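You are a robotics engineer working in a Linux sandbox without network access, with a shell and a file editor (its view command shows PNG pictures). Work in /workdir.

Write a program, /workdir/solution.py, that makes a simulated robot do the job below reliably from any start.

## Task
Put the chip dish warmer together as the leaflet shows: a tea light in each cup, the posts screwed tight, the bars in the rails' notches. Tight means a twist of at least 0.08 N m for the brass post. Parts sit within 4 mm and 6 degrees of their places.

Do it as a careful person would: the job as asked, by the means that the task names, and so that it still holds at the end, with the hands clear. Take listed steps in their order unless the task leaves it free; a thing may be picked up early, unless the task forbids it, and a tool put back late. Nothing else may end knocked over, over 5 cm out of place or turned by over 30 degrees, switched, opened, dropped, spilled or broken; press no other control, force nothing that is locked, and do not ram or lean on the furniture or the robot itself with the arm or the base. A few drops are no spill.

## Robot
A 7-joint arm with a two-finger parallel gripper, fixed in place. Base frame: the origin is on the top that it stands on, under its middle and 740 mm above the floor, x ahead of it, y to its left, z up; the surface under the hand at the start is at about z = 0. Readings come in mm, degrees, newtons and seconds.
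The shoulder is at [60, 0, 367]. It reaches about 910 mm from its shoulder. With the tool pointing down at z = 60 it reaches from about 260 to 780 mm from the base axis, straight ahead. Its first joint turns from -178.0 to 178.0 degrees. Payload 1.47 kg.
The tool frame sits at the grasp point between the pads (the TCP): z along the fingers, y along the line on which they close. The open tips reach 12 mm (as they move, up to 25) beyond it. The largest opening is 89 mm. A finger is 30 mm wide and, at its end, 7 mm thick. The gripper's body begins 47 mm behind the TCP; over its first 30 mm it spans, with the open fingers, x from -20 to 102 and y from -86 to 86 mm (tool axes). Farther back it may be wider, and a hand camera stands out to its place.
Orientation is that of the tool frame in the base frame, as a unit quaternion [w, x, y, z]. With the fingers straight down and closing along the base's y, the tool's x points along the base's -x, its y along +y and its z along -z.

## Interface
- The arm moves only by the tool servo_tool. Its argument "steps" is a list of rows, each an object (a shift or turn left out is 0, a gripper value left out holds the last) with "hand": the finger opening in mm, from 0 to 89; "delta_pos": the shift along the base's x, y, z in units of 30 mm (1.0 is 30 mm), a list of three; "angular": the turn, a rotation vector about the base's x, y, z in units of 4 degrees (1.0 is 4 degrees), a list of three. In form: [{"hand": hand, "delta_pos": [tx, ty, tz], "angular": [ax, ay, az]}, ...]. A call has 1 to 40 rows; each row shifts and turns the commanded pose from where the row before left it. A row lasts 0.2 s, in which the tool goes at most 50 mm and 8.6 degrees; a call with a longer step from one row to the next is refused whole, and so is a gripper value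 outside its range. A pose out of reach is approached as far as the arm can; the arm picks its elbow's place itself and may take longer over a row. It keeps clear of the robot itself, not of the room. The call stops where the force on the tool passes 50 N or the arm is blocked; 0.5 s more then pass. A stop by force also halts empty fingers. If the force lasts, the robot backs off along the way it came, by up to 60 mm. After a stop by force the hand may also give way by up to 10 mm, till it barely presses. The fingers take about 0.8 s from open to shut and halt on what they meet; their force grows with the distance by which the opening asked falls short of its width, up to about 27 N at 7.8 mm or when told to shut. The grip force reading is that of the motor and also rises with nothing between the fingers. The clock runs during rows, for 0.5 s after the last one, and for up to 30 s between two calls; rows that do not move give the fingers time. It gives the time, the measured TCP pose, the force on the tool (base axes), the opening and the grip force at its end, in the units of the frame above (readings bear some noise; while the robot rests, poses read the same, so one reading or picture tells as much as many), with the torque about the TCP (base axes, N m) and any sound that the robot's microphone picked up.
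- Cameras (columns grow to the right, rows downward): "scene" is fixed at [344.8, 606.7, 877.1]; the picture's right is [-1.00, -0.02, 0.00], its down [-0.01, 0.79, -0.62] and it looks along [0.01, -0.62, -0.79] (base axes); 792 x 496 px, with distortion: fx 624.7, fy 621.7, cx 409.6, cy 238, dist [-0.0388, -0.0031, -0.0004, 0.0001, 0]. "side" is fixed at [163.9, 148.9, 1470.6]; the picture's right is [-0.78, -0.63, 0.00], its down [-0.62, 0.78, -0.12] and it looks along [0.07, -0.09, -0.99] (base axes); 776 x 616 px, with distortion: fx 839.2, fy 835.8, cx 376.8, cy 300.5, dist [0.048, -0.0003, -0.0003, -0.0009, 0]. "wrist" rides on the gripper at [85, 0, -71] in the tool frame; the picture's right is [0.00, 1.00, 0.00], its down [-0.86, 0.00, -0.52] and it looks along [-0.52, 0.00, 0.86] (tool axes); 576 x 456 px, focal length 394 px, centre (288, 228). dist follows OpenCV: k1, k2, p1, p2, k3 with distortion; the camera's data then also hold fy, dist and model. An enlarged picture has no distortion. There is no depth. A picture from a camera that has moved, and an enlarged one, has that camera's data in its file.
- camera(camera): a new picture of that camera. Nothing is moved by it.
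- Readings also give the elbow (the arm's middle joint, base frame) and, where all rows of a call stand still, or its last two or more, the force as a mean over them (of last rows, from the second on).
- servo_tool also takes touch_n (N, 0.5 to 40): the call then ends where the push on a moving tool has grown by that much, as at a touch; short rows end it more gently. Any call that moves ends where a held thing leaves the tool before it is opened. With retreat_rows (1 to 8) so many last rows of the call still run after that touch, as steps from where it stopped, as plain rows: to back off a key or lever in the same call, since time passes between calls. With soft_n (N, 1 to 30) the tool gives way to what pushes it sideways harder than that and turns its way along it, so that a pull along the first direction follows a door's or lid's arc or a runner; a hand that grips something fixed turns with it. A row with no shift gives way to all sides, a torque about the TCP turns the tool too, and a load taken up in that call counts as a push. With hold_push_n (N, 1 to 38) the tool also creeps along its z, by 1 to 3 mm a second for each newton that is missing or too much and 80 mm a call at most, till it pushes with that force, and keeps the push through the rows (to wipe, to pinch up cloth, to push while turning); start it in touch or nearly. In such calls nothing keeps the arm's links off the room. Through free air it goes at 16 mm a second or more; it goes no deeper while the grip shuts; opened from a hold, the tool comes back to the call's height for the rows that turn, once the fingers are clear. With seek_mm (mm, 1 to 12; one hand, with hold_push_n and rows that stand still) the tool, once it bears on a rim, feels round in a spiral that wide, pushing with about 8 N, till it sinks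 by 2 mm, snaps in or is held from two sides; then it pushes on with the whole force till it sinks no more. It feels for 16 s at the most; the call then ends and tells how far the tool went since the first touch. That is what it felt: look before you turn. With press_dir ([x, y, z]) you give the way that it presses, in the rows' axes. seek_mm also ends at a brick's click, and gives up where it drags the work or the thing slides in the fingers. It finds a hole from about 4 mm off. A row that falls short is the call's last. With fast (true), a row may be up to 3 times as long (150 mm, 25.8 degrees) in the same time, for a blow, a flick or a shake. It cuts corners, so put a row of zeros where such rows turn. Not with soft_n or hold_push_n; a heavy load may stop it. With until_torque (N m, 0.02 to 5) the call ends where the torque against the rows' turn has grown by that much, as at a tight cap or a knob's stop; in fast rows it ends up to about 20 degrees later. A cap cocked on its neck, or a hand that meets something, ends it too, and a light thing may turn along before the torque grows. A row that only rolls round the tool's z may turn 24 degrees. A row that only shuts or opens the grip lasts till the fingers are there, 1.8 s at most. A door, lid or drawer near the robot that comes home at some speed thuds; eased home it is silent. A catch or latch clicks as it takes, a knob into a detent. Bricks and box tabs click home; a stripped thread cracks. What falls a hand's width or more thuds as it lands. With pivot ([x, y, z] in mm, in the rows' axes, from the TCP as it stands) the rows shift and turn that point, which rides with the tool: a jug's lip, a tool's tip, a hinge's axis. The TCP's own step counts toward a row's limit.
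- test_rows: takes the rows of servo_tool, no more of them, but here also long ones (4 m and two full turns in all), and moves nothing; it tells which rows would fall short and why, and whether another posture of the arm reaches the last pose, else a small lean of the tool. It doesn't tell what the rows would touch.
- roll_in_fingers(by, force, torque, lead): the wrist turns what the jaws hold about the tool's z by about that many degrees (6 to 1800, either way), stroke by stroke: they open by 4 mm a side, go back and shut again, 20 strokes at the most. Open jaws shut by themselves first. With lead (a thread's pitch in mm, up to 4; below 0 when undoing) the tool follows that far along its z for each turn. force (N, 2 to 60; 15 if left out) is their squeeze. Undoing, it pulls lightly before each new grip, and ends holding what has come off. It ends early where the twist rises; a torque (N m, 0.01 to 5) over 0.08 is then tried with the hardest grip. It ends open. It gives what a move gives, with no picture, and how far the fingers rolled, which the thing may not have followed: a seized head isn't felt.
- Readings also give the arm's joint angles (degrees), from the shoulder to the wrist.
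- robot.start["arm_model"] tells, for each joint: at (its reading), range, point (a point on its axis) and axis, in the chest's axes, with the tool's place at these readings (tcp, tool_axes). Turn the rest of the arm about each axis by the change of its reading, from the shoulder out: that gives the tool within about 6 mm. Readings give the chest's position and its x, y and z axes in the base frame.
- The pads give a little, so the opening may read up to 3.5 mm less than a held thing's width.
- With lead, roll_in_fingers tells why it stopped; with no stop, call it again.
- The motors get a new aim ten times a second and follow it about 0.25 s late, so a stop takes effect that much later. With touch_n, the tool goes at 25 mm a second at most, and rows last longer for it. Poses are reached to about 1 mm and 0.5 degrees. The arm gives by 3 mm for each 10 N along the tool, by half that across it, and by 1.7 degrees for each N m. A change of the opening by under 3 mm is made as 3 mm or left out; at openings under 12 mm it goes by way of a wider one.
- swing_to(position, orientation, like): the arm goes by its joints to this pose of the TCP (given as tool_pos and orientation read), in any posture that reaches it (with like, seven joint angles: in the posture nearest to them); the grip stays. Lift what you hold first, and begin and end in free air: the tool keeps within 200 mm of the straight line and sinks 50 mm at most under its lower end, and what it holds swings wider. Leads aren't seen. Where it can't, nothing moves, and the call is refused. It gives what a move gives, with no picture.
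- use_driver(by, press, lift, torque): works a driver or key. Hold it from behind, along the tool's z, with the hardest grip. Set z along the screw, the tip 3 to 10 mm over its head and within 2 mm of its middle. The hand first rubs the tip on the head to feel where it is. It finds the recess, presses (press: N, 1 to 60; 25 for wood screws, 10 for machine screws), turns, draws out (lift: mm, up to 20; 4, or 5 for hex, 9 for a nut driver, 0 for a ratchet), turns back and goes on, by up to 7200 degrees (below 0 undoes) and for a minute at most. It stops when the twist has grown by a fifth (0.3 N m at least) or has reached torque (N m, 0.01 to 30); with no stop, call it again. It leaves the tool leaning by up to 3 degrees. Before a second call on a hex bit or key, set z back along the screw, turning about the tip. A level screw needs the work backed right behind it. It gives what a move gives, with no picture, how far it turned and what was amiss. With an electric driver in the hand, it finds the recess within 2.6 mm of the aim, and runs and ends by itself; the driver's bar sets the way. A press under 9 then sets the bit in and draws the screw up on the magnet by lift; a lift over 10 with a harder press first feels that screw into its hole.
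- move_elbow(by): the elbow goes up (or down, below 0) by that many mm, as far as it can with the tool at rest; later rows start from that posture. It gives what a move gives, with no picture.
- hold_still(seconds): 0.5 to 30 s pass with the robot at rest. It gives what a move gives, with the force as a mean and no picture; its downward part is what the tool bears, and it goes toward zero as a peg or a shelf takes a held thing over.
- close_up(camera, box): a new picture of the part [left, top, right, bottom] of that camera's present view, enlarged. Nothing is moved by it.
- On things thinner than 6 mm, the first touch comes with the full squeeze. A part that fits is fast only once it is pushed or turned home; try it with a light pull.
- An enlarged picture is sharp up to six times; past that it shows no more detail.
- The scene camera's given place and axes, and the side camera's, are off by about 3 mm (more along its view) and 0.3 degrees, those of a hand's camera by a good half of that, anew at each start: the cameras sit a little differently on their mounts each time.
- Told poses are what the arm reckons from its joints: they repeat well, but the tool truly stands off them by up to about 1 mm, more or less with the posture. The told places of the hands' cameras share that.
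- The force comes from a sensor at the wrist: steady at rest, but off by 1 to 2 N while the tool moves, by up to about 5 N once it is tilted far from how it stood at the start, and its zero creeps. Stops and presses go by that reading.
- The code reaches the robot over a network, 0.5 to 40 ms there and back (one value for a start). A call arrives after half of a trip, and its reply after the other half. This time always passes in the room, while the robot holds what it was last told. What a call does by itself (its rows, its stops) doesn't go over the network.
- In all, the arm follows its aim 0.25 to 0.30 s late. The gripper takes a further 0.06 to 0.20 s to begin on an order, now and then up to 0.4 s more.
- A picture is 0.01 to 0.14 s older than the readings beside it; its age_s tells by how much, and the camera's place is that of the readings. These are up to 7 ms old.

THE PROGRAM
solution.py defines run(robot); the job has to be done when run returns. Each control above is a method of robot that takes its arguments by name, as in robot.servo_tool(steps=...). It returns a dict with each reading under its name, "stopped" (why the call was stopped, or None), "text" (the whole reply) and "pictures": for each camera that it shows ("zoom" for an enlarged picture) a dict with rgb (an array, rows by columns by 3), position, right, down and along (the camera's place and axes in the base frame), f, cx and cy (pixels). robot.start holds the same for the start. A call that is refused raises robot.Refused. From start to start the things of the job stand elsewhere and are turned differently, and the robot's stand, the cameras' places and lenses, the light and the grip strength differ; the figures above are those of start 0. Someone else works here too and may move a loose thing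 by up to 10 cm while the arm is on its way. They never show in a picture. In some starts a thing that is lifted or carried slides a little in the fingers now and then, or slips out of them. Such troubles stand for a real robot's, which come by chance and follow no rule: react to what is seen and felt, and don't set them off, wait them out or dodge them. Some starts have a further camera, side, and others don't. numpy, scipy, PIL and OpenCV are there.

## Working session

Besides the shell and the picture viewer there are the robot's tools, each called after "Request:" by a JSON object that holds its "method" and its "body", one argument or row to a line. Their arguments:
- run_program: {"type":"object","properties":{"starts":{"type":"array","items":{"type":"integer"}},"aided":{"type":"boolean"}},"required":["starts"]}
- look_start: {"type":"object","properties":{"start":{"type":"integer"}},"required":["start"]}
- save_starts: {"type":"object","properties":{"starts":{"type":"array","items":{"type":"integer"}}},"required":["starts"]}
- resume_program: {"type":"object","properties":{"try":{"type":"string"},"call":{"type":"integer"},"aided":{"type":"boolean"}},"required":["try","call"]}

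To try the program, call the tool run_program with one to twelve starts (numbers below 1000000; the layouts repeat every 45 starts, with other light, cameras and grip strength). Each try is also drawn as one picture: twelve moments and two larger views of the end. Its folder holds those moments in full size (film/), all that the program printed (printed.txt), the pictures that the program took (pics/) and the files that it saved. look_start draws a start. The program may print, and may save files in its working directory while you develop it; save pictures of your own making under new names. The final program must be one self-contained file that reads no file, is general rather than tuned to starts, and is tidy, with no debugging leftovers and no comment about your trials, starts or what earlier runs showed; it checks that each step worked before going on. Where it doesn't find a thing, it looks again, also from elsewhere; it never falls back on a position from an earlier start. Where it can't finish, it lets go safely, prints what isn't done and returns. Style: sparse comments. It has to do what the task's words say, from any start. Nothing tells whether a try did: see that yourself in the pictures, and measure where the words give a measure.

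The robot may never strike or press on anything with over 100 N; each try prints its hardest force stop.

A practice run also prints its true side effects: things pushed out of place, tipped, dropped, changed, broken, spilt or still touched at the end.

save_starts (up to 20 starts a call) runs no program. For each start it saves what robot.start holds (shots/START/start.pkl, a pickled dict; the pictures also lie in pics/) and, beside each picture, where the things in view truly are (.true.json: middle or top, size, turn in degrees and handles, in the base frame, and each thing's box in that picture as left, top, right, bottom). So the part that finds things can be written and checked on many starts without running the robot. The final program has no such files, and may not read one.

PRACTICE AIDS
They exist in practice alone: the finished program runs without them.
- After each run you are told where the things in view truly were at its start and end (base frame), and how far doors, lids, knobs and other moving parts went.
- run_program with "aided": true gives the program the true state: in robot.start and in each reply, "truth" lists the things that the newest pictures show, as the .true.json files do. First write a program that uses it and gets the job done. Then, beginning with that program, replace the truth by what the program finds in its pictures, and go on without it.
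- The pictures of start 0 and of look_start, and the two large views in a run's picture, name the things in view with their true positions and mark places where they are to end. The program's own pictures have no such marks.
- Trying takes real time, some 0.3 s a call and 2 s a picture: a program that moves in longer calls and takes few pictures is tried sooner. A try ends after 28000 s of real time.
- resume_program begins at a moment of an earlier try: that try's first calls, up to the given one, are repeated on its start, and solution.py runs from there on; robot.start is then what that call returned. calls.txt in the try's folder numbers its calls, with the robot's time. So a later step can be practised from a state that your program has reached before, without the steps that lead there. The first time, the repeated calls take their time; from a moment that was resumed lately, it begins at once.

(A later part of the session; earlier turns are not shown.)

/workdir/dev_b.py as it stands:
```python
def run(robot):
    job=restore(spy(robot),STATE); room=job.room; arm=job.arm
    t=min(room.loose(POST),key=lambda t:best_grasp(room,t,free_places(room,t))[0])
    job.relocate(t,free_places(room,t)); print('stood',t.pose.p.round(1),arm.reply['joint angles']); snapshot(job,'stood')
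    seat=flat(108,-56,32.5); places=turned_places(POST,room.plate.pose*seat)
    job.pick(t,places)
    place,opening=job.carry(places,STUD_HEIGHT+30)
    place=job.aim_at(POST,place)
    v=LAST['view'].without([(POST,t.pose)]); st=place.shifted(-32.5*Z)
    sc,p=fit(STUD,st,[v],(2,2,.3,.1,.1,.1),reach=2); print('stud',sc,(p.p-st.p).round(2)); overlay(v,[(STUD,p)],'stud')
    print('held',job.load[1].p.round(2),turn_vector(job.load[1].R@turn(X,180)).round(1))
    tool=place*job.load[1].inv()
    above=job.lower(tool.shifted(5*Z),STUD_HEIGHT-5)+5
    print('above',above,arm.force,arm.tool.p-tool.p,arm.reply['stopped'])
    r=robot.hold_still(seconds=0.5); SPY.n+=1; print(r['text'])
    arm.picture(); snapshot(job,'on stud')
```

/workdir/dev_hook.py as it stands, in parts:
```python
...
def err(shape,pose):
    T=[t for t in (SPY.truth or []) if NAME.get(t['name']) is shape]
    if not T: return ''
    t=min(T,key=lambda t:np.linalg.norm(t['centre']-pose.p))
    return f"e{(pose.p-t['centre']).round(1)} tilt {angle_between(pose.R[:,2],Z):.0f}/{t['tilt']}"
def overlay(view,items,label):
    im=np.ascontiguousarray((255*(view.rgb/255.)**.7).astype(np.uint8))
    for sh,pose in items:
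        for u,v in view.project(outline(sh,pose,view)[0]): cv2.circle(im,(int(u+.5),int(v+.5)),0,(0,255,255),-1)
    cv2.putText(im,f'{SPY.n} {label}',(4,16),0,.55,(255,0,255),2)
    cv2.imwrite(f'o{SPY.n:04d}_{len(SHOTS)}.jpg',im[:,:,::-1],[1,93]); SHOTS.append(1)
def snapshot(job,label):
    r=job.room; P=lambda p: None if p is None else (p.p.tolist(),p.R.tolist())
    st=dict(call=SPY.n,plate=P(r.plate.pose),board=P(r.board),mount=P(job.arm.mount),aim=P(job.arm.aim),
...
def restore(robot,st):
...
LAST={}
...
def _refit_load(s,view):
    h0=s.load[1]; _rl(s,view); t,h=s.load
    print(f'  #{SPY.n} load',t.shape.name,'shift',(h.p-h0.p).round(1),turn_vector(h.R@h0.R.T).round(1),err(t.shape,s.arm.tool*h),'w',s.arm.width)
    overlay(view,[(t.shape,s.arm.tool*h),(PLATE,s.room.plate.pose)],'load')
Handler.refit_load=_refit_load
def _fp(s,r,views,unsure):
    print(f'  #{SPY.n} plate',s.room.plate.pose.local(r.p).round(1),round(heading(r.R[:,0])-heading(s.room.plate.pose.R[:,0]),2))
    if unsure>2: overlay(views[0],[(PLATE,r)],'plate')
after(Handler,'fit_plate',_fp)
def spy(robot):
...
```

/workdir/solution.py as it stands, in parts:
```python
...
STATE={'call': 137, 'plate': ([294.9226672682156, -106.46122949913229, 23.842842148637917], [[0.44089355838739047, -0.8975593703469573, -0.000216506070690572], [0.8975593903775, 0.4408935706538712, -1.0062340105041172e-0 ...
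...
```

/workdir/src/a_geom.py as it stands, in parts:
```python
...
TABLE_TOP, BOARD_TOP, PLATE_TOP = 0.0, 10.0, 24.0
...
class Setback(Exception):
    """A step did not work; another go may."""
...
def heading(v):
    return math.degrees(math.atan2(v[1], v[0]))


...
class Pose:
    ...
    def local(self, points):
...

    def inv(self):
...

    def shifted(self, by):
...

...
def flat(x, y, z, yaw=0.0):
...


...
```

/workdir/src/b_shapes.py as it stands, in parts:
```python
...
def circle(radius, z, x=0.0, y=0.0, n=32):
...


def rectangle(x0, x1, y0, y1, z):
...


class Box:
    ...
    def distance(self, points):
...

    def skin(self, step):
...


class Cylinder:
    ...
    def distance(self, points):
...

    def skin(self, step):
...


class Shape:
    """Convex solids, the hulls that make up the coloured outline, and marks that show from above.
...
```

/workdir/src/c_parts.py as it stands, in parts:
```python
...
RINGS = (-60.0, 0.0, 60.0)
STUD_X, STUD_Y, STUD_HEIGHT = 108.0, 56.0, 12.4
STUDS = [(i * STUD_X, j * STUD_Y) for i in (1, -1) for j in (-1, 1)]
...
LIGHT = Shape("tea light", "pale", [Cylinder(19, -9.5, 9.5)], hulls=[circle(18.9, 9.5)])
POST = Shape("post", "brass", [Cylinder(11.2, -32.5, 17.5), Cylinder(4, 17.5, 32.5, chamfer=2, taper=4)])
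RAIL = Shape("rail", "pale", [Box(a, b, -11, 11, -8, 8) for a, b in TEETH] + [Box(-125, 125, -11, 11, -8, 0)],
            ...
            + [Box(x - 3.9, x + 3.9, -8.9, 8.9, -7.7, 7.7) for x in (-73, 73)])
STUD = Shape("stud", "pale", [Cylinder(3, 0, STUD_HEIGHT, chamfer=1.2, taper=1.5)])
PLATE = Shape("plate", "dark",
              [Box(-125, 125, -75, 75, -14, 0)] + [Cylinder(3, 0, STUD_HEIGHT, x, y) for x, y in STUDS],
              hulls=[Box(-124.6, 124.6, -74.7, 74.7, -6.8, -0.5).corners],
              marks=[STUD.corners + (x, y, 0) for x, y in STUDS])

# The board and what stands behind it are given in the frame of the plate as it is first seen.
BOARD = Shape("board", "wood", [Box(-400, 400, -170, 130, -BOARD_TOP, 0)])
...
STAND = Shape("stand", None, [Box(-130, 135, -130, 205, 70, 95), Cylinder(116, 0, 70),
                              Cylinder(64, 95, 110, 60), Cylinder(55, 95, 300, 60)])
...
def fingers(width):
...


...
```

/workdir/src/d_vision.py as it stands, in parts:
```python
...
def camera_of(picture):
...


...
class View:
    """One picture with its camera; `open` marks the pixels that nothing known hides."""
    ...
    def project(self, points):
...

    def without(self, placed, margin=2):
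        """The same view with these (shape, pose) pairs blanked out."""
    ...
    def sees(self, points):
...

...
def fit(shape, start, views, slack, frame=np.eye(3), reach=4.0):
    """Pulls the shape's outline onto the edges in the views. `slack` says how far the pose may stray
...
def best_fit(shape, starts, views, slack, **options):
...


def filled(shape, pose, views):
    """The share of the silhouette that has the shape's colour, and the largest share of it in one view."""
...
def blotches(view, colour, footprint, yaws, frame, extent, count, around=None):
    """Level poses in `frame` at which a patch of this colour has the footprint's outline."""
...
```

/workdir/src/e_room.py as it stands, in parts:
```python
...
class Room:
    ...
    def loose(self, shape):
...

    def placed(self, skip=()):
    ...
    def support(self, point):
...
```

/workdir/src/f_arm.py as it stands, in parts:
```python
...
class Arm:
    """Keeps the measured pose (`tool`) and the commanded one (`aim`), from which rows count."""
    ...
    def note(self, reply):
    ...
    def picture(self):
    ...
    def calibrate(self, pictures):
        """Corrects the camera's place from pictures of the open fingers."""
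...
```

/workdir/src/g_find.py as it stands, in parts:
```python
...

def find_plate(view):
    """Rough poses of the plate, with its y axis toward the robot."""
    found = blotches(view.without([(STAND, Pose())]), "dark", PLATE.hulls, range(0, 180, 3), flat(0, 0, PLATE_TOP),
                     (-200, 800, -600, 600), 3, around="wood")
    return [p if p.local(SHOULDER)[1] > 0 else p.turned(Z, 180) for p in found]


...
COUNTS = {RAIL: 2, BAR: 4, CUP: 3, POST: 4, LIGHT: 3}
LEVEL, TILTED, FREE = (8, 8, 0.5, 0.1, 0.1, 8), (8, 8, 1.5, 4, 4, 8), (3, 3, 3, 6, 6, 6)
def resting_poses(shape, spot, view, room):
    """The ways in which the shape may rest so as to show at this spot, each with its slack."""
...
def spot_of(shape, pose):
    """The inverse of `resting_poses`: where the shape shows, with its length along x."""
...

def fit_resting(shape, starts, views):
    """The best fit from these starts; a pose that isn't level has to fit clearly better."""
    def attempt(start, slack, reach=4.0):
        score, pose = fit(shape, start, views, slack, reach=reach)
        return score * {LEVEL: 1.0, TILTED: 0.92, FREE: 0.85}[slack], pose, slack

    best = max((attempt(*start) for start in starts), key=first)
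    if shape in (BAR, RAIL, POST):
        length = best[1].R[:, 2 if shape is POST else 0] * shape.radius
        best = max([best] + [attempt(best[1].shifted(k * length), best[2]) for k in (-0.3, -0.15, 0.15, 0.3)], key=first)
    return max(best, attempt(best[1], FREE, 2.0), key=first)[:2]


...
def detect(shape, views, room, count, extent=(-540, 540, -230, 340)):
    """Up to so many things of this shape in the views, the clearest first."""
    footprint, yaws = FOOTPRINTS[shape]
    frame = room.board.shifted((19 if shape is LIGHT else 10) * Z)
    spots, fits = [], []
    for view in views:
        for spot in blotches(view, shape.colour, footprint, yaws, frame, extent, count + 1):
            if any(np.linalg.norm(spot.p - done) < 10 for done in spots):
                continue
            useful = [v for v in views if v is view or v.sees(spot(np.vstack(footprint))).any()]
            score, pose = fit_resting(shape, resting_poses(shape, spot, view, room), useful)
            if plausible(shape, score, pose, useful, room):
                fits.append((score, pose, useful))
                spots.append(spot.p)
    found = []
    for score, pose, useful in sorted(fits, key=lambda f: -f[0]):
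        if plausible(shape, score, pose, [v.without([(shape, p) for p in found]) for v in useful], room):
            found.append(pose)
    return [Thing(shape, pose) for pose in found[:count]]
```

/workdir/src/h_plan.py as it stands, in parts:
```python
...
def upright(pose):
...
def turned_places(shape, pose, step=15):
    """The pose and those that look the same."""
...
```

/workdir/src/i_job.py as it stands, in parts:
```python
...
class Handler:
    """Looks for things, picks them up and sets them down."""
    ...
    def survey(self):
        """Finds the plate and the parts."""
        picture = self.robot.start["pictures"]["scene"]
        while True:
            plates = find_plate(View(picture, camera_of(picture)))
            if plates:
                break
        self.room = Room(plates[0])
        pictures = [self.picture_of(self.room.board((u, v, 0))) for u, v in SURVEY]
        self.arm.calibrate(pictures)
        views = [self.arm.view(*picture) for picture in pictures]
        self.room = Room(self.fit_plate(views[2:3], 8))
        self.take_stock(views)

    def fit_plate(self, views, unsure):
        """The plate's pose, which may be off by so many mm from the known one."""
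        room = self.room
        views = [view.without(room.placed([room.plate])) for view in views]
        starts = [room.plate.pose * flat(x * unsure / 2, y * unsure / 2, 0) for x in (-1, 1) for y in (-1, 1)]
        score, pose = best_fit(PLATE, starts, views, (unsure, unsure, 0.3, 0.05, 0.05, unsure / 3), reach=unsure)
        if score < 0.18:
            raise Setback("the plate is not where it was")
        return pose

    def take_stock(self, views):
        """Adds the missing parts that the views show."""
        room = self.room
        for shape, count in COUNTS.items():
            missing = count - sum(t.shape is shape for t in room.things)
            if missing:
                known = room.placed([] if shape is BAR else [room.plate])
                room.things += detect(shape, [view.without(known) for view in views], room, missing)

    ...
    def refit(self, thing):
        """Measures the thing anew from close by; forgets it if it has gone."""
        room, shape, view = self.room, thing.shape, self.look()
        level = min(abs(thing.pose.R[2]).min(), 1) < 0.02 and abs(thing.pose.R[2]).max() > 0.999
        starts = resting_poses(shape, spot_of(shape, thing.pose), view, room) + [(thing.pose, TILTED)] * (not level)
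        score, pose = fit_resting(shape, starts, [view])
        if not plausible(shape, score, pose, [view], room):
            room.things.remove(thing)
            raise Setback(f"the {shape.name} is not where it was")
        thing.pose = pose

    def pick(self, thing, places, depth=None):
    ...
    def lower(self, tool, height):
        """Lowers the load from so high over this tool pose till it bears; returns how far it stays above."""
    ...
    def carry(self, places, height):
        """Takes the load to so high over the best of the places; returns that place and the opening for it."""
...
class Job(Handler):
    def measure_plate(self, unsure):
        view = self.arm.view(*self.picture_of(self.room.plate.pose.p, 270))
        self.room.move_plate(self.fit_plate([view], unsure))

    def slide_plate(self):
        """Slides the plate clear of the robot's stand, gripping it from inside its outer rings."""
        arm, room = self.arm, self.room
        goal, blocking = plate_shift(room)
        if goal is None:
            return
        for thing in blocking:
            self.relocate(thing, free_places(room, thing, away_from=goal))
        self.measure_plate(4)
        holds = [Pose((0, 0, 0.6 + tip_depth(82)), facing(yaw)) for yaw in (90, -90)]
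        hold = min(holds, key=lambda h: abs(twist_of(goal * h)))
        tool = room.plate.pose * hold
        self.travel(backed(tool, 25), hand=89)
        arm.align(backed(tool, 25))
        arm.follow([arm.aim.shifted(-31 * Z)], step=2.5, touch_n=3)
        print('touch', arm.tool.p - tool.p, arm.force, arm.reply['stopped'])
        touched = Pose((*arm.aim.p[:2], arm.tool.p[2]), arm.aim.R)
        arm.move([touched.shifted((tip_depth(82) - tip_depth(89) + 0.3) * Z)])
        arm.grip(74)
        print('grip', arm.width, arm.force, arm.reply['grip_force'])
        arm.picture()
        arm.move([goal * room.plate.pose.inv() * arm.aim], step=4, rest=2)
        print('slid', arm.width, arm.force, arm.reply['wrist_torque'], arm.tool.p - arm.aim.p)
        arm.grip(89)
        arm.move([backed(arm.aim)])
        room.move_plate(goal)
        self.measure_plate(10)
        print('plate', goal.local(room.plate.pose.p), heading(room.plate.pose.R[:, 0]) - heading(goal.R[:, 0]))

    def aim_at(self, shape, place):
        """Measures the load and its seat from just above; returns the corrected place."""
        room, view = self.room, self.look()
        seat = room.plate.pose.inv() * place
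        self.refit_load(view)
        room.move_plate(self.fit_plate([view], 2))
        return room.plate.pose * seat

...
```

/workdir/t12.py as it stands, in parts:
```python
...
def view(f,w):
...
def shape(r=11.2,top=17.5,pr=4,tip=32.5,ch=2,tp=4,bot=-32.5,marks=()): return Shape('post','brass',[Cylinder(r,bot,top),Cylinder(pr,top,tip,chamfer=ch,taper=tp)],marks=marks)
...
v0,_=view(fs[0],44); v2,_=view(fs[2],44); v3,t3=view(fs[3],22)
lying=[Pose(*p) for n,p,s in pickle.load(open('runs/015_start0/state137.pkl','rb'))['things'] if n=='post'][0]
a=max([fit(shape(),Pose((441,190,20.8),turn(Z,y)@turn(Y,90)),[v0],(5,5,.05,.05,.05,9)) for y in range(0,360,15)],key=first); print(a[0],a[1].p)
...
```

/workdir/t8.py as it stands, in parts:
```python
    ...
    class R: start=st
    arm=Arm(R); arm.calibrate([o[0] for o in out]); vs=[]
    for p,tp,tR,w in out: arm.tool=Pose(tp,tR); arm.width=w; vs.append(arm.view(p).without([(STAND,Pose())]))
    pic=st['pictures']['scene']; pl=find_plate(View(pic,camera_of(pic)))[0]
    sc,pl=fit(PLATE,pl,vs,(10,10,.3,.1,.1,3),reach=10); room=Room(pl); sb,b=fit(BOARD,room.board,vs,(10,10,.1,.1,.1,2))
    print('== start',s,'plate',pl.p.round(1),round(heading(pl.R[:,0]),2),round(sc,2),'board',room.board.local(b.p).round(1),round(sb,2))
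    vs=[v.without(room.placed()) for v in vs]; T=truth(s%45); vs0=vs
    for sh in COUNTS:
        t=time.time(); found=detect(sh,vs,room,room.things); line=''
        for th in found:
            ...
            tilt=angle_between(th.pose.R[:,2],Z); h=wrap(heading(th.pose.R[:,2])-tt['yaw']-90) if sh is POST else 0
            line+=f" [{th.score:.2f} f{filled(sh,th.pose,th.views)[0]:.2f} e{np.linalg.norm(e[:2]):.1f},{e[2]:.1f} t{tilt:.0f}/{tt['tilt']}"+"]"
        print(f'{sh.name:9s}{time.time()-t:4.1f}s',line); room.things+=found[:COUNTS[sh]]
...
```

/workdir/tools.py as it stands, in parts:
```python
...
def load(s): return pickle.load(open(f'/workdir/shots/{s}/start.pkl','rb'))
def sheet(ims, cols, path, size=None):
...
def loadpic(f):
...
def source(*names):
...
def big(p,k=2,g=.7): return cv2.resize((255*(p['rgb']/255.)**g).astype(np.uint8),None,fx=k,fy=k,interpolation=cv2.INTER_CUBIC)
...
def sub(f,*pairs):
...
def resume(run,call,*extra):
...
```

```bash
cd /workdir && python3 - <<'E'
from tools import *
sub('c','''POST = Shape("post", "brass", [Cylinder(11.2, -32.5, 17.5), Cylinder(4, 17.5, 32.5, chamfer=2, taper=4)])''',
'''POST = Shape("post", "brass", [Cylinder(10.8, -32.5, 17.5), Cylinder(4.3, 17.5, 32.5, chamfer=1.9, taper=4)],
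             marks=[circle(10.8, 17.5)])''')
sub('g','''def fit_resting(shape, starts, views):
    """The best fit from these starts; a pose that isn't level has to fit clearly better."""
    def attempt(start, slack, reach=4.0):
        score, pose = fit(shape, start, views, slack, reach=reach)
        return score * {LEVEL: 1.0, TILTED: 0.92, FREE: 0.85}[slack], pose, slack
''','''def likelihood(shape, pose, slack, room):
    """Less than 1 for a pose that isn't level, floats or sinks in."""
    points = pose(shape.skin)
    foot, over_board = points[:, 2].min(), BOARD.distance(room.board.local(points)).min()
    level = max(abs(foot - room.support(spot_of(shape, pose).p)), -over_board)
    tilted = (abs(foot - TABLE_TOP) + abs(over_board)) / 2
    share, misfit = {LEVEL: (1.0, level), TILTED: (0.95, tilted), FREE: (0.88, min(level, tilted))}[slack]
    return share - np.clip(0.04 * (misfit - 1), 0, 0.2)


def fit_resting(shape, starts, views, room):
    """The likeliest fit from these starts."""
    def attempt(start, slack, reach=4.0):
        score, pose = fit(shape, start, views, slack, reach=reach)
        return score * likelihood(shape, pose, slack, room), pose, slack
''','resting_poses(shape, spot, view, room), useful)','resting_poses(shape, spot, view, room), useful, room)')
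sub('i','''        level = min(abs(thing.pose.R[2]).min(), 1) < 0.02 and abs(thing.pose.R[2]).max() > 0.999
        starts = resting_poses(shape, spot_of(shape, thing.pose), view, room) + [(thing.pose, TILTED)] * (not level)
        score, pose = fit_resting(shape, starts, [view])
''','''        starts = resting_poses(shape, spot_of(shape, thing.pose), view, room) + [(thing.pose, TILTED)]
        score, pose = fit_resting(shape, starts, [view], room)
''')
sub('/workdir/t8.py','detect(sh,vs,room,room.things)','detect(sh,vs,room,COUNTS[sh]+1)','''line+=f" [{th.score:.2f} f{filled(sh,th.pose,th.views)[0]:.2f} e''','''line+=f" [{fit(sh,th.pose,vs,(.1,)*6,reach=.6)[0]:.2f} e''',
'arm.calibrate([o[0] for o in out])','arm.calibrate([(o[0],0,0) for o in out])','arm.tool=Pose(tp,tR); arm.width=w; vs.append(arm.view(p).without([(STAND,Pose())]))','vs.append(arm.view(p,Pose(tp,tR),w))',
'sc,pl=fit(PLATE,pl,vs,(10,10,.3,.1,.1,3),reach=10)','sc=0; h=Handler(R); h.room=Room(pl); pl=h.fit_plate(vs[2:3],8)')
resume('015_start0',137,'dev_b.py')
E
python3 t8.py runs/013_* | cut -c1-200
```

```text
== start 1 plate [ 227.6 -128.5   24.1] 44.92 0 board [-0.2  1.9 -0. ] 0.37
rail      6.7s  [0.51 e1.0,-0.2 t0/0] [0.47 e0.6,-0.5 t0/0]
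bar       3.9s  [0.59 e0.6,-0.5 t0/0] [0.58 e1.4,-0.4 t0/0] [0.58 e0.9,-0.5 t0/0] [0.57 e0.8,-0.3 t0/0] [0.32 e273.4,-10.3 t0/0]
cup       0.7s  [0.41 e1.0,0.1 t0/0] [0.34 e0.3,0.1 t0/0] [0.21 e3.9,0.1 t0/0]
post      3.5s  [0.59 e0.9,-0.5 t90/90] [0.50 e0.6,-0.5 t90/90] [0.41 e15.2,-0.1 t90/90] [0.39 e0.7,-0.3 t90/90]
tea light 0.5s  [0.74 e0.8,1.6 t3/0] [0.56 e0.6,-0.5 t0/0] [0.59 e1.5,-1.2 t33/34]
== start 20 plate [250.4 232.9  24. ] 90.08 0 board [-0.6  0.2 -0. ] 0.27
rail      6.7s  [0.47 e0.6,0.0 t0/0] [0.46 e0.0,-0.3 t0/0]
bar       3.9s  [0.53 e0.4,-0.1 t0/0] [0.58 e1.1,-0.4 t18/18] [0.51 e0.4,-0.1 t0/0] [0.47 e0.0,-0.2 t0/0]
cup       0.6s  [0.42 e0.7,0.0 t0/0] [0.41 e0.4,0.0 t0/0] [0.36 e0.8,0.1 t0/0]
post      4.2s  [0.54 e0.9,0.0 t90/90] [0.55 e0.5,-0.1 t110/111] [0.31 e0.5,-0.3 t90/90] [0.36 e2.0,-1.3 t90/86]
tea light 0.4s  [0.55 e1.3,-0.5 t0/0] [0.53 e1.4,-0.4 t0/0] [0.52 e0.3,-0.6 t0/0]
== start 23 plate [249.8 120.1  24.1] 90.09 0 board [ 0.6 -0.2 -0. ] 0.37
rail      6.3s  [0.53 e0.6,0.2 t0/0] [0.53 e0.7,-0.0 t0/0]
bar       3.7s  [0.62 e0.6,-0.1 t0/0] [0.59 e0.3,0.3 t0/0] [0.55 e0.4,0.2 t0/0] [0.37 e26.2,0.7 t0/0] [0.25 e398.9,-9.1 t90/0]
cup       0.7s  [0.43 e1.1,-0.1 t0/0] [0.39 e0.9,0.1 t0/0] [0.39 e0.9,0.3 t0/0]
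post      4.3s  [0.70 e1.1,-0.2 t90/90] [0.60 e1.4,-0.4 t90/90] [0.60 e0.6,-0.1 t90/90] [0.50 e1.2,-0.3 t90/90]
tea light 0.5s  [0.78 e0.9,-0.5 t0/0] [0.68 e0.9,-1.4 t35/34] [0.55 e1.2,-0.5 t0/0]
== start 33 plate [261.4 -91.1  24. ] 44.9 0 board [-2.4  0.3 -0. ] 0.3
rail      7.0s  [0.49 e1.5,-0.4 t0/0] [0.43 e2.7,-1.8 t18/19]
bar       3.9s  [0.59 e2.6,-0.3 t0/0] [0.56 e1.7,-0.3 t0/0] [0.54 e2.5,-0.1 t0/0] [0.47 e2.0,0.1 t0/0] [0.22 e397.6,-9.1 t90/0]
cup       0.7s  [0.43 e1.4,-2.0 t25/25] [0.33 e1.5,-0.1 t0/0] [0.31 e1.9,-0.2 t0/0]
post      4.2s  [0.56 e1.6,-0.0 t90/90] [0.56 e2.2,-0.4 t90/90] [0.42 e1.8,-0.2 t90/90] [0.40 e1.2,-0.3 t90/90]
tea light 0.5s  [0.52 e2.4,-0.5 t0/0] [0.51 e2.1,-0.6 t0/0] [0.56 e1.7,-0.4 t3/0]
== start 5 plate [265.5 -88.9  24.1] 44.98 0 board [-5.1  1.4 -0. ] 0.32
rail      6.3s  [0.56 e1.4,-0.4 t0/0] [0.51 e0.6,-0.2 t0/0]
bar       3.6s  [0.61 e0.8,0.0 t0/0] [0.61 e0.5,-0.1 t90/90] [0.59 e1.6,-0.1 t0/0] [0.53 e1.1,0.1 t0/0] [0.31 e270.6,-10.3 t0/0]
cup       0.7s  [0.45 e0.5,-0.0 t0/0] [0.38 e1.3,0.0 t0/0] [0.33 e1.8,0.1 t0/0]
post      4.4s  [0.58 e0.6,-0.3 t0/0] [0.51 e0.3,-0.3 t90/90] [0.53 e0.4,0.8 t75/75] [0.48 e0.2,0.2 t90/90]
tea light 0.5s  [0.65 e0.5,-0.5 t0/0] [0.59 e0.5,-0.4 t0/0] [0.54 e0.4,-0.6 t0/0]
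== start 8 plate [249.9 220.   24.1] 89.8 0 board [-0.3 -0.  -0. ] 0.39
rail      6.7s  [0.45 e1.0,-0.1 t0/0] [0.45 e0.7,0.1 t0/0]
bar       3.6s  [0.56 e1.5,0.0 t90/90] [0.51 e0.8,0.0 t0/0] [0.50 e0.4,0.2 t0/0] [0.42 e1.1,-0.2 t0/0] [0.24 e273.6,-9.1 t90/0]
cup       0.6s  [0.45 e0.9,0.0 t0/0] [0.38 e1.0,0.0 t0/0] [0.31 e1.3,0.1 t0/0]
post      3.4s  [0.57 e0.6,-0.3 t90/90] [0.57 e0.5,0.0 t90/90] [0.47 e0.6,-0.2 t90/90] [0.52 e0.3,0.8 t109/104]
tea light 0.3s  [0.53 e0.7,-0.3 t0/0] [0.52 e0.6,-0.3 t0/0] [0.52 e0.5,-0.3 t0/0]
```

Request:
{"method": "resume_program", "body": {
  "try": "015_start0",
  "call": 137,
  "aided": true
}}

```text
start 0: the program ran to its end; ended at 212 s after 30 calls; force stops 0; side effects: wm post0 is still touched; picture: runs/017_start0/film.png
truly, at the start (base frame, mm): candle cup middle [620.0, 124.0, 15.0], turned -32.0 degrees; tea light middle [545.0, 203.0, 16.0], turned 112.0 degrees; candle cup middle [513.0, 55.0, 17.0], turned -83.0 degrees; tea light middle [436.0, 100.0, 20.0], turned 110.0 degrees; candle cup middle [442.0, -94.0, 17.0], turned -171.0 degrees; tea light middle [611.0, 24.0, 20.0], turned -27.0 degrees; notched rail middle [168.0, -380.0, 18.0], turned -135.0 degrees; notched rail middle [122.0, -334.0, 18.0], turned -135.0 degrees; grid bar middle [99.0, -191.0, 18.0], turned -135.0 degrees; grid bar middle [59.0, -231.0, 18.0], turned -135.0 degrees; grid bar middle [20.0, -270.0, 18.0], turned -135.0 degrees; grid bar middle [-20.0, -310.0, 18.0], turned -135.0 degrees; brass post middle [442.0, 193.0, 21.0], turned -131.0 degrees; brass post middle [308.0, 181.0, 11.0], turned 149.0 degrees; brass post middle [350.0, 230.0, 11.0], turned 156.0 degrees; brass post middle [346.0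, 114.0, 21.0], turned 80.0 degrees
truly, at the end (base frame, mm): candle cup middle [322.0, -53.0, 31.0], turned -118.0 degrees; tea light middle [321.0, -52.0, 38.0], turned 114.0 degrees; candle cup middle [295.0, -106.0, 31.0], turned -170.0 degrees; tea light middle [270.0, -161.0, 38.0], turned 54.0 degrees; candle cup middle [269.0, -161.0, 31.0], turned 162.0 degrees; tea light middle [295.0, -106.0, 38.0], turned -55.0 degrees; notched rail middle [168.0, -380.0, 18.0], turned -135.0 degrees; notched rail middle [122.0, -334.0, 18.0], turned -135.0 degrees; grid bar middle [99.0, -191.0, 18.0], turned -135.0 degrees; grid bar middle [60.0, -231.0, 18.0], turned -135.0 degrees; grid bar middle [20.0, -270.0, 18.0], turned -135.0 degrees; grid bar middle [-20.0, -310.0, 18.0], turned -135.0 degrees; brass post middle [395.0, -35.0, 69.0], turned -38.0 degrees; brass post middle [308.0, 181.0, 11.0], turned 149.0 degrees; brass post middle [350.0, 230.0, 11.0], turned 156.0 degrees; brass post middle [347.0, 116.0, 21.0], turned 70.0 degrees
  #139 refit post e[ 0.4  0.8 -0.3] tilt 90/90
  #145 load post shift [ 0.1 -0.1  0. ] [-0.  0.  0.] e[-0.1  0.1  0.1] tilt 0/0 w 21.2
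stood [407.  188.9  42.7] [150.4, -95.2, -93.5, 92.0, -68.4, 109.7, 51.6]
-- #152 t=198 stood
  #154 refit post e[-0.4  0.5 -0.5] tilt 0/0
  #160 load post shift [ 0.2 -0.  -0. ] [-0.   0.1 -0. ] e[-0.  -0.  -0.2] tilt 0/0 w 22.0
  #160 plate [ 0.2 -1.2  0. ] -0.09
stud 0.37901970447275896 [-1.27  0.08  0.01]
held [ 0.41 -0.01 17.11] [ 0.   0.4 63.1]
above 11.998511554687411 [-0.1  0.1  0.5] [ 0.39574475 -0.62141052 11.99851155] stopped in row 5: the force on the tool changed by as much as was asked; the commanded pose now lies on the row's line, as far along as the tool got
time: 212.4
tool_pos: [394.2, -35.4, 85.5]
orientation: [0.001, 0.997, -0.072, -0.003]
wrist_force: [-0.1, -0.1, 0.3]
mean force: [-0.08, 0.06, 0.38]
wrist_torque: [0.01, -0.01, 0.01]
gripper_width: 22.0
grip_force: 26.6
joint angles: [79.8, -93.8, -96.1, 148.3, -97.0, 90.3, 56.7]
elbow: [60.0, -296.9, 342.1]
chest position: [0.1, -0.0, 367.0]
chest axes: [[1.0, 0.0, 0.0], [0.0, 1.0, 0.0], [0.0, 0.0, 1.0]]
-- #167 t=211 on stud
```

```bash
cd /workdir && cat > t13.py <<'E'
from tools import *
G={}; exec(source(),G); globals().update(G)
import glob
s0=load(0)
class R: start=s0
nom=Arm(R).mount
st=pickle.load(open('runs/015_start0/state137.pkl','rb')); mount=Pose(*st['mount']); plate=Pose(*st['plate']); print(plate.p,heading(plate.R[:,0]))
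def view(f,w):
    p=loadpic(f); tool=camera_of(p)*nom.inv(); return View(p,tool*mount).without([(fingers(w),tool)]),p
if __name__=='__main__':
  ims=[]
  for f,loc in ((sorted(glob.glob('runs/017_start0/pics/*wrist.png'))[-2],(110,-62,0)),('runs/015_start0/pics/033_wrist.png',(105,-66,0)),('runs/016_start0/pics/171_wrist.png',(125,60,0))):
    v,p=view(f,30); c=v.project(plate(loc)).astype(int); x0,y0=max(c[0]-60,0),max(c[1]-60,0); x0=min(x0,576-120); y0=min(y0,456-120)
    im=cv2.resize(big(p,1,.5)[y0:y0+120,x0:x0+120],None,fx=5,fy=5,interpolation=cv2.INTER_CUBIC)
    for z,col in ((0,(0,255,255)),(-8,(255,255,0)),(-14,(255,0,255))):
        pts=Box(-125,125,-75,75,z,z+.001).skin(3); pts=pts[(abs(pts[:,0])>124.9)|(abs(pts[:,1])>74.9)]
        for u,w in v.project(plate(pts)): cv2.circle(im,(int((u-x0+.5)*5),int((w-y0+.5)*5)),1,col,-1)
    ims.append(im)
  sheet(ims,3,'v/a.png')
E
python3 t13.py
```

```text
[ 294.92266727 -106.4612295    23.84284215] 63.83909226509296
```

View /workdir/v/a.png

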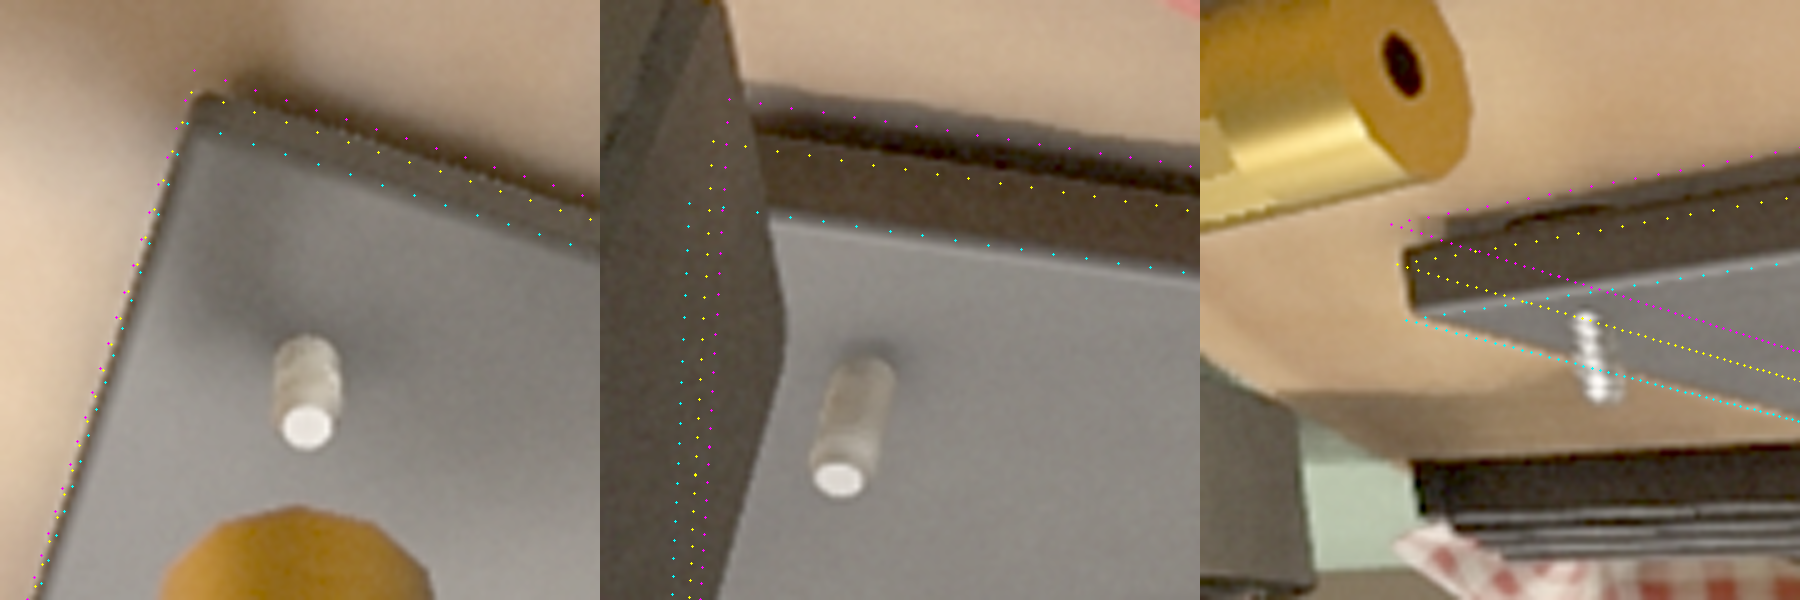

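```bash
cd /workdir && python3 - <<'E'
from tools import *
sub('c','108.0, 56.0, 12.4','108.0, 56.0, 12.0',
'''STUD = Shape("stud", "pale", [Cylinder(3, 0, STUD_HEIGHT, chamfer=1.2, taper=1.5)])''',
'''STUD = Shape("stud", "pale", [Cylinder(3, 0, STUD_HEIGHT, chamfer=0.9, taper=1.8)], marks=[circle(2.1, STUD_HEIGHT)])''',
'''              hulls=[Box(-124.6, 124.6, -74.7, 74.7, -6.8, -0.5).corners],
              marks=[STUD.corners + (x, y, 0) for x, y in STUDS])
''','''              hulls=[Box(-125, 125, -75, 75, -11, 0).corners], marks=[STUD.corners + (x, y, 0) for x, y in STUDS])
PLATE_FACE = Shape("plate", "dark", PLATE.solids, hulls=[rectangle(-124.8, 124.8, -74.8, 74.8, -0.2)], marks=PLATE.marks)
''')
s=open('src/i_job.py').read()
a=s.index('    def fit_plate'); b=s.index('    def take_stock')
s=s[:a]+'''    def fit_plate(self, view, afresh=False):
        """The plate's pose: near the known one, or wherever the view shows it."""
        room, starts = self.room, [self.room.plate.pose]
        if afresh:
            starts += find_plate(view, room.plate.pose)
            starts = [fit(PLATE, start, [view], (8, 8, 0.3, 0.05, 0.05, 3))[1] for start in starts]
        view = view.without(room.placed([room.plate]))
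        score, pose = best_fit(PLATE_FACE, starts, [view], (2, 2, 0.2, 0.03, 0.03, 0.7), reach=1.6)
        if score < 0.15:
            raise Setback("the plate is not where it was")
        return pose

'''+s[b:]
s=s.replace('self.fit_plate(views[2:3], 8)','self.fit_plate(views[2], afresh=True)').replace('def measure_plate(self, unsure)','def measure_plate(self)').replace('self.fit_plate([view], unsure)','self.fit_plate(view, afresh=True)').replace('measure_plate(4)','measure_plate()').replace('measure_plate(10)','measure_plate()').replace('self.fit_plate([view], 2)','self.fit_plate(view)')
open('src/i_job.py','w').write(s)
sub('g','''def find_plate(view):
    """Rough poses of the plate, with its y axis toward the robot."""
    found = blotches(view.without([(STAND, Pose())]), "dark", PLATE.hulls, range(0, 180, 3), flat(0, 0, PLATE_TOP),
                     (-200, 800, -600, 600), 3, around="wood")
''','''def find_plate(view, near=None):
    """Rough poses of the plate, with its y axis toward the robot."""
    frame, reach = (near, 260) if near else (flat(300, 0, PLATE_TOP), 600)
    found = blotches(view.without([(STAND, Pose())]), "dark", PLATE.hulls, range(0, 180, 3), frame,
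                     (-reach, reach, -reach, reach), 3, around="wood")
''')
sub('/workdir/dev_hook.py','def _fp(s,r,views,unsure):','def _fp(s,r,view,*a):',"    if unsure>2: overlay(views[0],[(PLATE,r)],'plate')","    if not s.load: overlay(view,[(PLATE_FACE,r)],'plate')","(PLATE,s.room.plate.pose)],'load')","(PLATE_FACE,s.room.plate.pose)],'load')")
sub('/workdir/t8.py','h.fit_plate(vs[2:3],8)','h.fit_plate(vs[2],True); sc=fit(PLATE_FACE,pl,vs[2:3],(.1,)*6,reach=.6)[0]')
E
sed 's/for sh in COUNTS:/for sh in []:/' t8.py > t8b.py; python3 t8b.py runs/013_*
cat > t14.py <<'E'
from t13 import *
np.set_printoptions(suppress=True)
for f,w in [(f'runs/015_start0/pics/{k}_wrist.png',w) for k,w in (('030',89),('043',46),('053',61),('066',46),('076',61),('093',46),('115',38),('134',38),('152',38))]+[('runs/016_start0/pics/191_wrist.png',22),(sorted(glob.glob('runs/017_start0/pics/*wrist.png'))[-2],22)]:
    v,p=view(f,w); sc,pose=fit(PLATE_FACE,plate,[v],(2,2,.2,.03,.03,.7),reach=1.6)
    line=f'{f[-13:-10]} {sc:.2f} {plate.local(pose.p).round(1)} {heading(pose.R[:,0]):.2f} studs'
    for x,y in STUDS:
        s0=pose*flat(x,y,0)
        if v.sees(s0(STUD.corners)).all(): c,q=fit(STUD,s0,[v],(2,2,.1,.1,.1,.1),reach=1.5); line+=f' {x:.0f},{y:.0f}:{c:.2f}{s0.local(q.p)[:2].round(2)}'
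    print(line)
E
python3 t14.py
```

```text
== start 1 plate [ 227.8 -128.4   23.9] 44.84 0.31 board [-0.4  1.9 -0. ] 0.37
== start 20 plate [250.5 220.3  23.8] 90.09 0.43 board [ 0.4 -0.5 -0. ] 0.4
== start 23 plate [249.7 120.   23.8] 90.05 0.38 board [ 0.7 -0.3 -0. ] 0.37
== start 33 plate [261.1 -91.3  23.8] 44.76 0.33 board [-2.   0.2 -0. ] 0.3
== start 5 plate [261.8 -92.4  23.9] 44.91 0.39 board [-0.8  1.3 -0. ] 0.32
== start 8 plate [249.9 219.8  23.8] 89.77 0.44 board [-0.1  0.  -0. ] 0.39
[ 294.92266727 -106.4612295    23.84284215] 63.83909226509296
030 0.38 [ 0.4 -0.6 -0.1] 63.73 studs 108,-56:0.40[0.19 0.63] -108,-56:0.51[-0.31  0.44] -108,56:0.41[-0.12  0.6 ]
043 0.50 [ 0.5 -1.  -0. ] 63.60 studs -108,-56:0.57[-0.28  0.66]
053 0.44 [ 0.4 -1.1  0. ] 63.69 studs -108,-56:0.56[-0.35  0.81]
066 0.38 [-0.7 -1.1 -0.1] 63.66 studs 108,-56:0.49[1.16 0.83] 108,56:0.28[0.46 0.63]
076 0.40 [-0.8 -1.1  0. ] 63.63 studs 108,-56:0.51[0.96 1.04] 108,56:0.28[0.49 0.84]
093 0.45 [-0.2 -0.6 -0.1] 63.78 studs 108,-56:0.50[ 0.74 -0.06] 108,56:0.27[0.52 0.14]
115 0.38 [ 0.4 -0.7 -0. ] 63.64 studs 108,56:0.29[-0.22  0.86] -108,-56:0.54[-0.31  0.69]
134 0.30 [-0.1 -0.9 -0. ] 63.67 studs 108,56:0.29[0.52 1.09] -108,56:0.48[0.06 0.97]
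152 0.46 [ 0.2  0.3 -0. ] 63.68 studs 108,-56:0.47[-0.19 -0.27] 108,56:0.35[-0.18  0.13]
191 0.28 [ 0.3 -0.8 -0. ] 63.99 studs 108,-56:0.51[-0.7   0.44] -108,56:0.32[-0.41  0.46]
189 0.29 [ 0.4 -0.9 -0. ] 63.95 studs 108,-56:0.39[-0.67  0.53] -108,56:0.24[-0.01  1.09]
```

```bash
cd /workdir && cat > t14.py <<'E'
from t13 import *
np.set_printoptions(suppress=True)
V=[view(f,w)[0] for f,w in [(f'runs/015_start0/pics/{k}_wrist.png',w) for k,w in (('030',89),('043',46),('053',61),('066',46),('076',61),('093',46),('115',38),('134',38),('152',38))]+[('runs/016_start0/pics/191_wrist.png',22),(sorted(glob.glob('runs/017_start0/pics/*wrist.png'))[-2],22)]]
for z in (-.2,-.7,-1.2,-1.8):
  for e in (-.3,0,.3,.6):
    sh=Shape('p','dark',PLATE.solids,hulls=[rectangle(-125-e,125+e,-75-e,75+e,z)]); D=[];S=[];P=[]
    for v in V:
        sc,pose=fit(sh,plate,[v],(2,2,.05,.03,.03,.7),reach=1.6); S.append(sc); P.append(plate.local(pose.p)[:2])
        for x,y in STUDS:
            s0=pose*flat(x,y,0)
            if v.sees(s0(STUD.corners)).all():
                c,q=fit(STUD,s0,[v],(2,2,.1,.1,.1,.1),reach=1.5)
                if c>.35: D.append(s0.local(q.p)[:2])
    print(z,e,round(np.mean(S),3),np.mean(D,0).round(2),np.sqrt(np.mean(np.square(D),0)).round(2),np.mean(P,0).round(2),np.std(P,0).round(2))
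for h in (11.5,12,12.5,13):
  print(h,[round(np.mean([fit(Shape("stud","pale",[Cylinder(r,0,h,chamfer=r-t,taper=1.8)],marks=[circle(t,h)]),plate*flat(x,y,0),[v],(2,2,.1,.1,.1,.1),reach=1.5)[0] for v in V[1:] for x,y in STUDS if y<0 and v.sees((plate*flat(x,y,0))(STUD.corners)).all()]),3) for r,t in ((2.8,1.8),(2.8,2),(3,1.8),(3,2),(3,2.2),(3.2,2))])
E
python3 t14.py
```

```text
[ 294.92266727 -106.4612295    23.84284215] 63.83909226509296
-0.2 -0.3 0.494 [-0.03  0.57] [0.57 0.74] [ 0.09 -0.76] [0.41 0.37]
-0.2 0 0.445 [0.14 0.42] [0.65 0.75] [-0.08 -0.64] [0.57 0.47]
-0.2 0.3 0.42 [0.31 0.61] [0.85 1.11] [-0.19 -0.79] [0.77 0.84]
-0.2 0.6 0.429 [0.48 0.93] [1.06 1.54] [-0.27 -1.08] [1.01 1.16]
-0.7 -0.3 0.513 [-0.14  0.24] [0.44 0.56] [ 0.22 -0.4 ] [0.14 0.38]
-0.7 0 0.491 [-0.03  0.35] [0.43 0.59] [ 0.13 -0.51] [0.28 0.36]
-0.7 0.3 0.455 [0.18 0.57] [0.59 0.95] [ 0.01 -0.72] [0.5  0.65]
-0.7 0.6 0.442 [0.34 0.8 ] [0.83 1.41] [-0.09 -0.88] [0.75 0.96]
-1.2 -0.3 0.488 [-0.25  0.02] [0.38 0.65] [ 0.37 -0.14] [0.25 0.52]
-1.2 0 0.512 [-0.13  0.05] [0.3  0.51] [ 0.24 -0.17] [0.11 0.37]
-1.2 0.3 0.491 [-0.01  0.27] [0.35 0.44] [ 0.19 -0.35] [0.29 0.31]
-1.2 0.6 0.456 [0.18 0.58] [0.6  1.09] [ 0.07 -0.65] [0.53 0.69]
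-1.8 -0.3 0.442 [-0.06 -0.26] [0.53 0.8 ] [0.31 0.1 ] [0.61 0.78]
-1.8 0 0.48 [-0.23 -0.25] [0.36 0.67] [0.42 0.11] [0.39 0.59]
-1.8 0.3 0.51 [-0.08 -0.22] [0.29 0.62] [0.27 0.13] [0.39 0.44]
-1.8 0.6 0.498 [-0.02 -0.  ] [0.39 0.35] [ 0.23 -0.05] [0.46 0.29]
11.5 [np.float64(0.494), np.float64(0.502), np.float64(0.5), np.float64(0.505), np.float64(0.506), np.float64(0.483)]
12 [np.float64(0.503), np.float64(0.509), np.float64(0.5), np.float64(0.504), np.float64(0.501), np.float64(0.469)]
12.5 [np.float64(0.503), np.float64(0.505), np.float64(0.484), np.float64(0.489), np.float64(0.485), np.float64(0.451)]
13 [np.float64(0.49), np.float64(0.489), np.float64(0.469), np.float64(0.474), np.float64(0.468), np.float64(0.434)]
```

```bash
cd /workdir && cat > dev_b.py <<'E'
def run(robot):
    robot=spy(robot); job=restore(robot,STATE); room=job.room; arm=job.arm
    t=[t for t in room.loose(POST) if upright(t.pose)][0]
    seat=flat(108,-56,32.5); places=turned_places(POST,room.plate.pose*seat)
    job.pick(t,places)
    place,opening=job.carry(places,STUD_HEIGHT+25)
    place=job.aim_at(POST,place)
    v=LAST['view'].without([(POST,t.pose)]); st=place.shifted(-32.5*Z)
    sc,p=fit(STUD,st,[v],(2,2,.1,.1,.1,.1),reach=1.5); print('stud',sc,(p.p-st.p).round(2),p.p); overlay(v,[(STUD,p)],'stud')
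    place=place.shifted(p.p-st.p)
    print('held',job.load[1].p.round(2))
    tool=place*job.load[1].inv()
    above=job.lower(tool.shifted(4*Z),STUD_HEIGHT-4)+4
    print('above',above,arm.force,arm.tool.p-tool.p,arm.aim.p-tool.p)
    arm.picture(); snapshot(job,'on stud')
    for k in range(4):
        r=robot.roll_in_fingers(by=720,force=15,torque=0.15,lead=1.0); arm.note(r); print(r['text'].split('elbow')[0],r['text'].split('1.0]]')[-1], arm.tool.p-tool.p)
        arm.picture(); print(err(POST,place))
E
python3 -c "
from tools import *
sub('c','rectangle(-124.8, 124.8, -74.8, 74.8, -0.2)','rectangle(-125.1, 125.1, -75.1, 75.1, -1.2)','[Cylinder(3, 0, STUD_HEIGHT, chamfer=0.9, taper=1.8)], marks=[circle(2.1,','[Cylinder(2.9, 0, STUD_HEIGHT, chamfer=0.9, taper=1.8)], marks=[circle(2,')
resume('017_start0',152,'dev_b.py')"; head -3 runs/017_start0/calls.txt; tail -2 runs/017_start0/calls.txt
```

```text
1 5.6 s servo_tool
2 5.6 s camera
3 7.6 s servo_tool
166 212.4 s hold_still
167 212.4 s camera
```

Request:
{"method": "resume_program", "body": {
  "try": "017_start0",
  "call": 152,
  "aided": true
}}

```text
start 0: the program ran to its end; ended at 321 s after 24 calls; force stops 0; side effects: none; picture: runs/018_start0/film.png
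truly, at the start (base frame, mm): candle cup middle [620.0, 124.0, 15.0], turned -32.0 degrees; tea light middle [545.0, 203.0, 16.0], turned 112.0 degrees; candle cup middle [513.0, 55.0, 17.0], turned -83.0 degrees; tea light middle [436.0, 100.0, 20.0], turned 110.0 degrees; candle cup middle [442.0, -94.0, 17.0], turned -171.0 degrees; tea light middle [611.0, 24.0, 20.0], turned -27.0 degrees; notched rail middle [168.0, -380.0, 18.0], turned -135.0 degrees; notched rail middle [122.0, -334.0, 18.0], turned -135.0 degrees; grid bar middle [99.0, -191.0, 18.0], turned -135.0 degrees; grid bar middle [59.0, -231.0, 18.0], turned -135.0 degrees; grid bar middle [20.0, -270.0, 18.0], turned -135.0 degrees; grid bar middle [-20.0, -310.0, 18.0], turned -135.0 degrees; brass post middle [442.0, 193.0, 21.0], turned -131.0 degrees; brass post middle [308.0, 181.0, 11.0], turned 149.0 degrees; brass post middle [350.0, 230.0, 11.0], turned 156.0 degrees; brass post middle [346.0, 114.0, 21.0], turned 80.0 degrees
truly, at the end (base frame, mm): candle cup middle [322.0, -53.0, 31.0], turned -117.0 degrees; tea light middle [321.0, -52.0, 38.0], turned 114.0 degrees; candle cup middle [295.0, -106.0, 31.0], turned -170.0 degrees; tea light middle [270.0, -161.0, 38.0], turned 54.0 degrees; candle cup middle [269.0, -161.0, 31.0], turned 162.0 degrees; tea light middle [295.0, -106.0, 38.0], turned -55.0 degrees; notched rail middle [168.0, -380.0, 18.0], turned -135.0 degrees; notched rail middle [122.0, -334.0, 18.0], turned -135.0 degrees; grid bar middle [99.0, -191.0, 18.0], turned -135.0 degrees; grid bar middle [60.0, -231.0, 18.0], turned -135.0 degrees; grid bar middle [20.0, -270.0, 18.0], turned -135.0 degrees; grid bar middle [-20.0, -310.0, 18.0], turned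 -135.0 degrees; brass post middle [393.0, -35.0, 57.0], turned -38.0 degrees; brass post middle [308.0, 181.0, 11.0], turned 149.0 degrees; brass post middle [350.0, 230.0, 11.0], turned 156.0 degrees; brass post middle [347.0, 116.0, 21.0], turned 70.0 degrees
  #154 refit post e[-0.1  0.9 -0.5] tilt 0/0
  #163 load post shift [-0.   0.   0.1] [-0. -0.  0.] e[ 0.5 -0.   0.2] tilt 0/0 w 22.0
  #163 plate [-0.2 -0.7 -0. ] 0.17
stud 0.4398060732447692 [-0.19 -0.4   0.  ] [392.93730311 -34.83072625  23.85007259]
held [-0.09  0.02 17.12]
above 3.8273261238379774 [ 0.8  0.4 -2.6] [ 0.0617215  -0.17433072  3.82732612] [0.876557   0.24866144 3.82732612]
-- #168 t=214 on stud
time: 262.6
tool_pos: [392.9, -34.6, 74.5]
orientation: [0.006, 0.998, -0.066, 0.004]
wrist_force: [0.1, 0.1, -0.1]
mean force: [0.15, 0.14, -0.17]
wrist_torque: [-0.02, 0.02, 0.0]
gripper_width: 33.2
grip_force: 0.0
joint angles: [91.0, -48.2, -109.0, 148.9, -80.2, 46.1, 56.6]
 
fingers rolled: 720.0
strokes: 6 [-0.0382785   0.22566928  1.02732612]
e[-0.1  0.2 -1.6] tilt 0/0
  #171 roll_in_fingers stopped: the twist at the wrist rose to the torque asked for [0.0, 0.0, 0.1]
time: 298.6
tool_pos: [393.3, -34.2, 73.5]
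orientation: [0.003, 0.952, 0.305, 0.004]
wrist_force: [0.0, 0.0, 0.1]
mean force: [0.16, 0.06, 0.04]
wrist_torque: [0.0, -0.01, 0.0]
gripper_width: 33.6
grip_force: 0.2
joint angles: [98.7, -35.7, -116.7, 149.8, -71.6, 33.2, 9.3]
 
fingers rolled: 362.0
strokes: 5
stopped: the twist at the wrist rose to the torque asked for [0.3617215  0.62566928 0.02732612]
e[-0.1  0.2 -0.6] tilt 0/0
  #173 roll_in_fingers stopped: the twist at the wrist rose to the torque asked for [0.1, 0.0, -0.2]
time: 309.9
tool_pos: [393.5, -34.1, 73.3]
orientation: [0.0, 0.953, 0.304, 0.003]
wrist_force: [0.1, 0.0, -0.2]
mean force: [-0.02, -0.01, -0.07]
wrist_torque: [-0.01, 0.01, 0.0]
gripper_width: 32.8
grip_force: 0.1
joint angles: [98.2, -36.4, -116.4, 149.6, -71.4, 33.8, 9.0]
 
fingers rolled: 0.0
strokes: 2
stopped: the twist at the wrist rose to the torque asked for [ 0.5617215   0.72566928 -0.17267388]
e[-0.1  0.2 -0.6] tilt 0/0
  #175 roll_in_fingers stopped: the twist at the wrist rose to the torque asked for [0.0, 0.0, -0.2]
time: 321.2
tool_pos: [394.1, -33.5, 72.9]
orientation: [-0.001, 0.952, 0.306, 0.004]
wrist_force: [0.0, 0.0, -0.2]
mean force: [0.19, 0.1, -0.17]
wrist_torque: [0.0, 0.0, 0.01]
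gripper_width: 32.8
grip_force: 0.1
joint angles: [98.0, -36.9, -116.2, 149.4, -71.9, 34.1, 9.0]
 
fingers rolled: 1.0
strokes: 2
stopped: the twist at the wrist rose to the torque asked for [ 1.1617215   1.32566928 -0.57267388]
e[-0.1  0.2 -0.6] tilt 0/0
```

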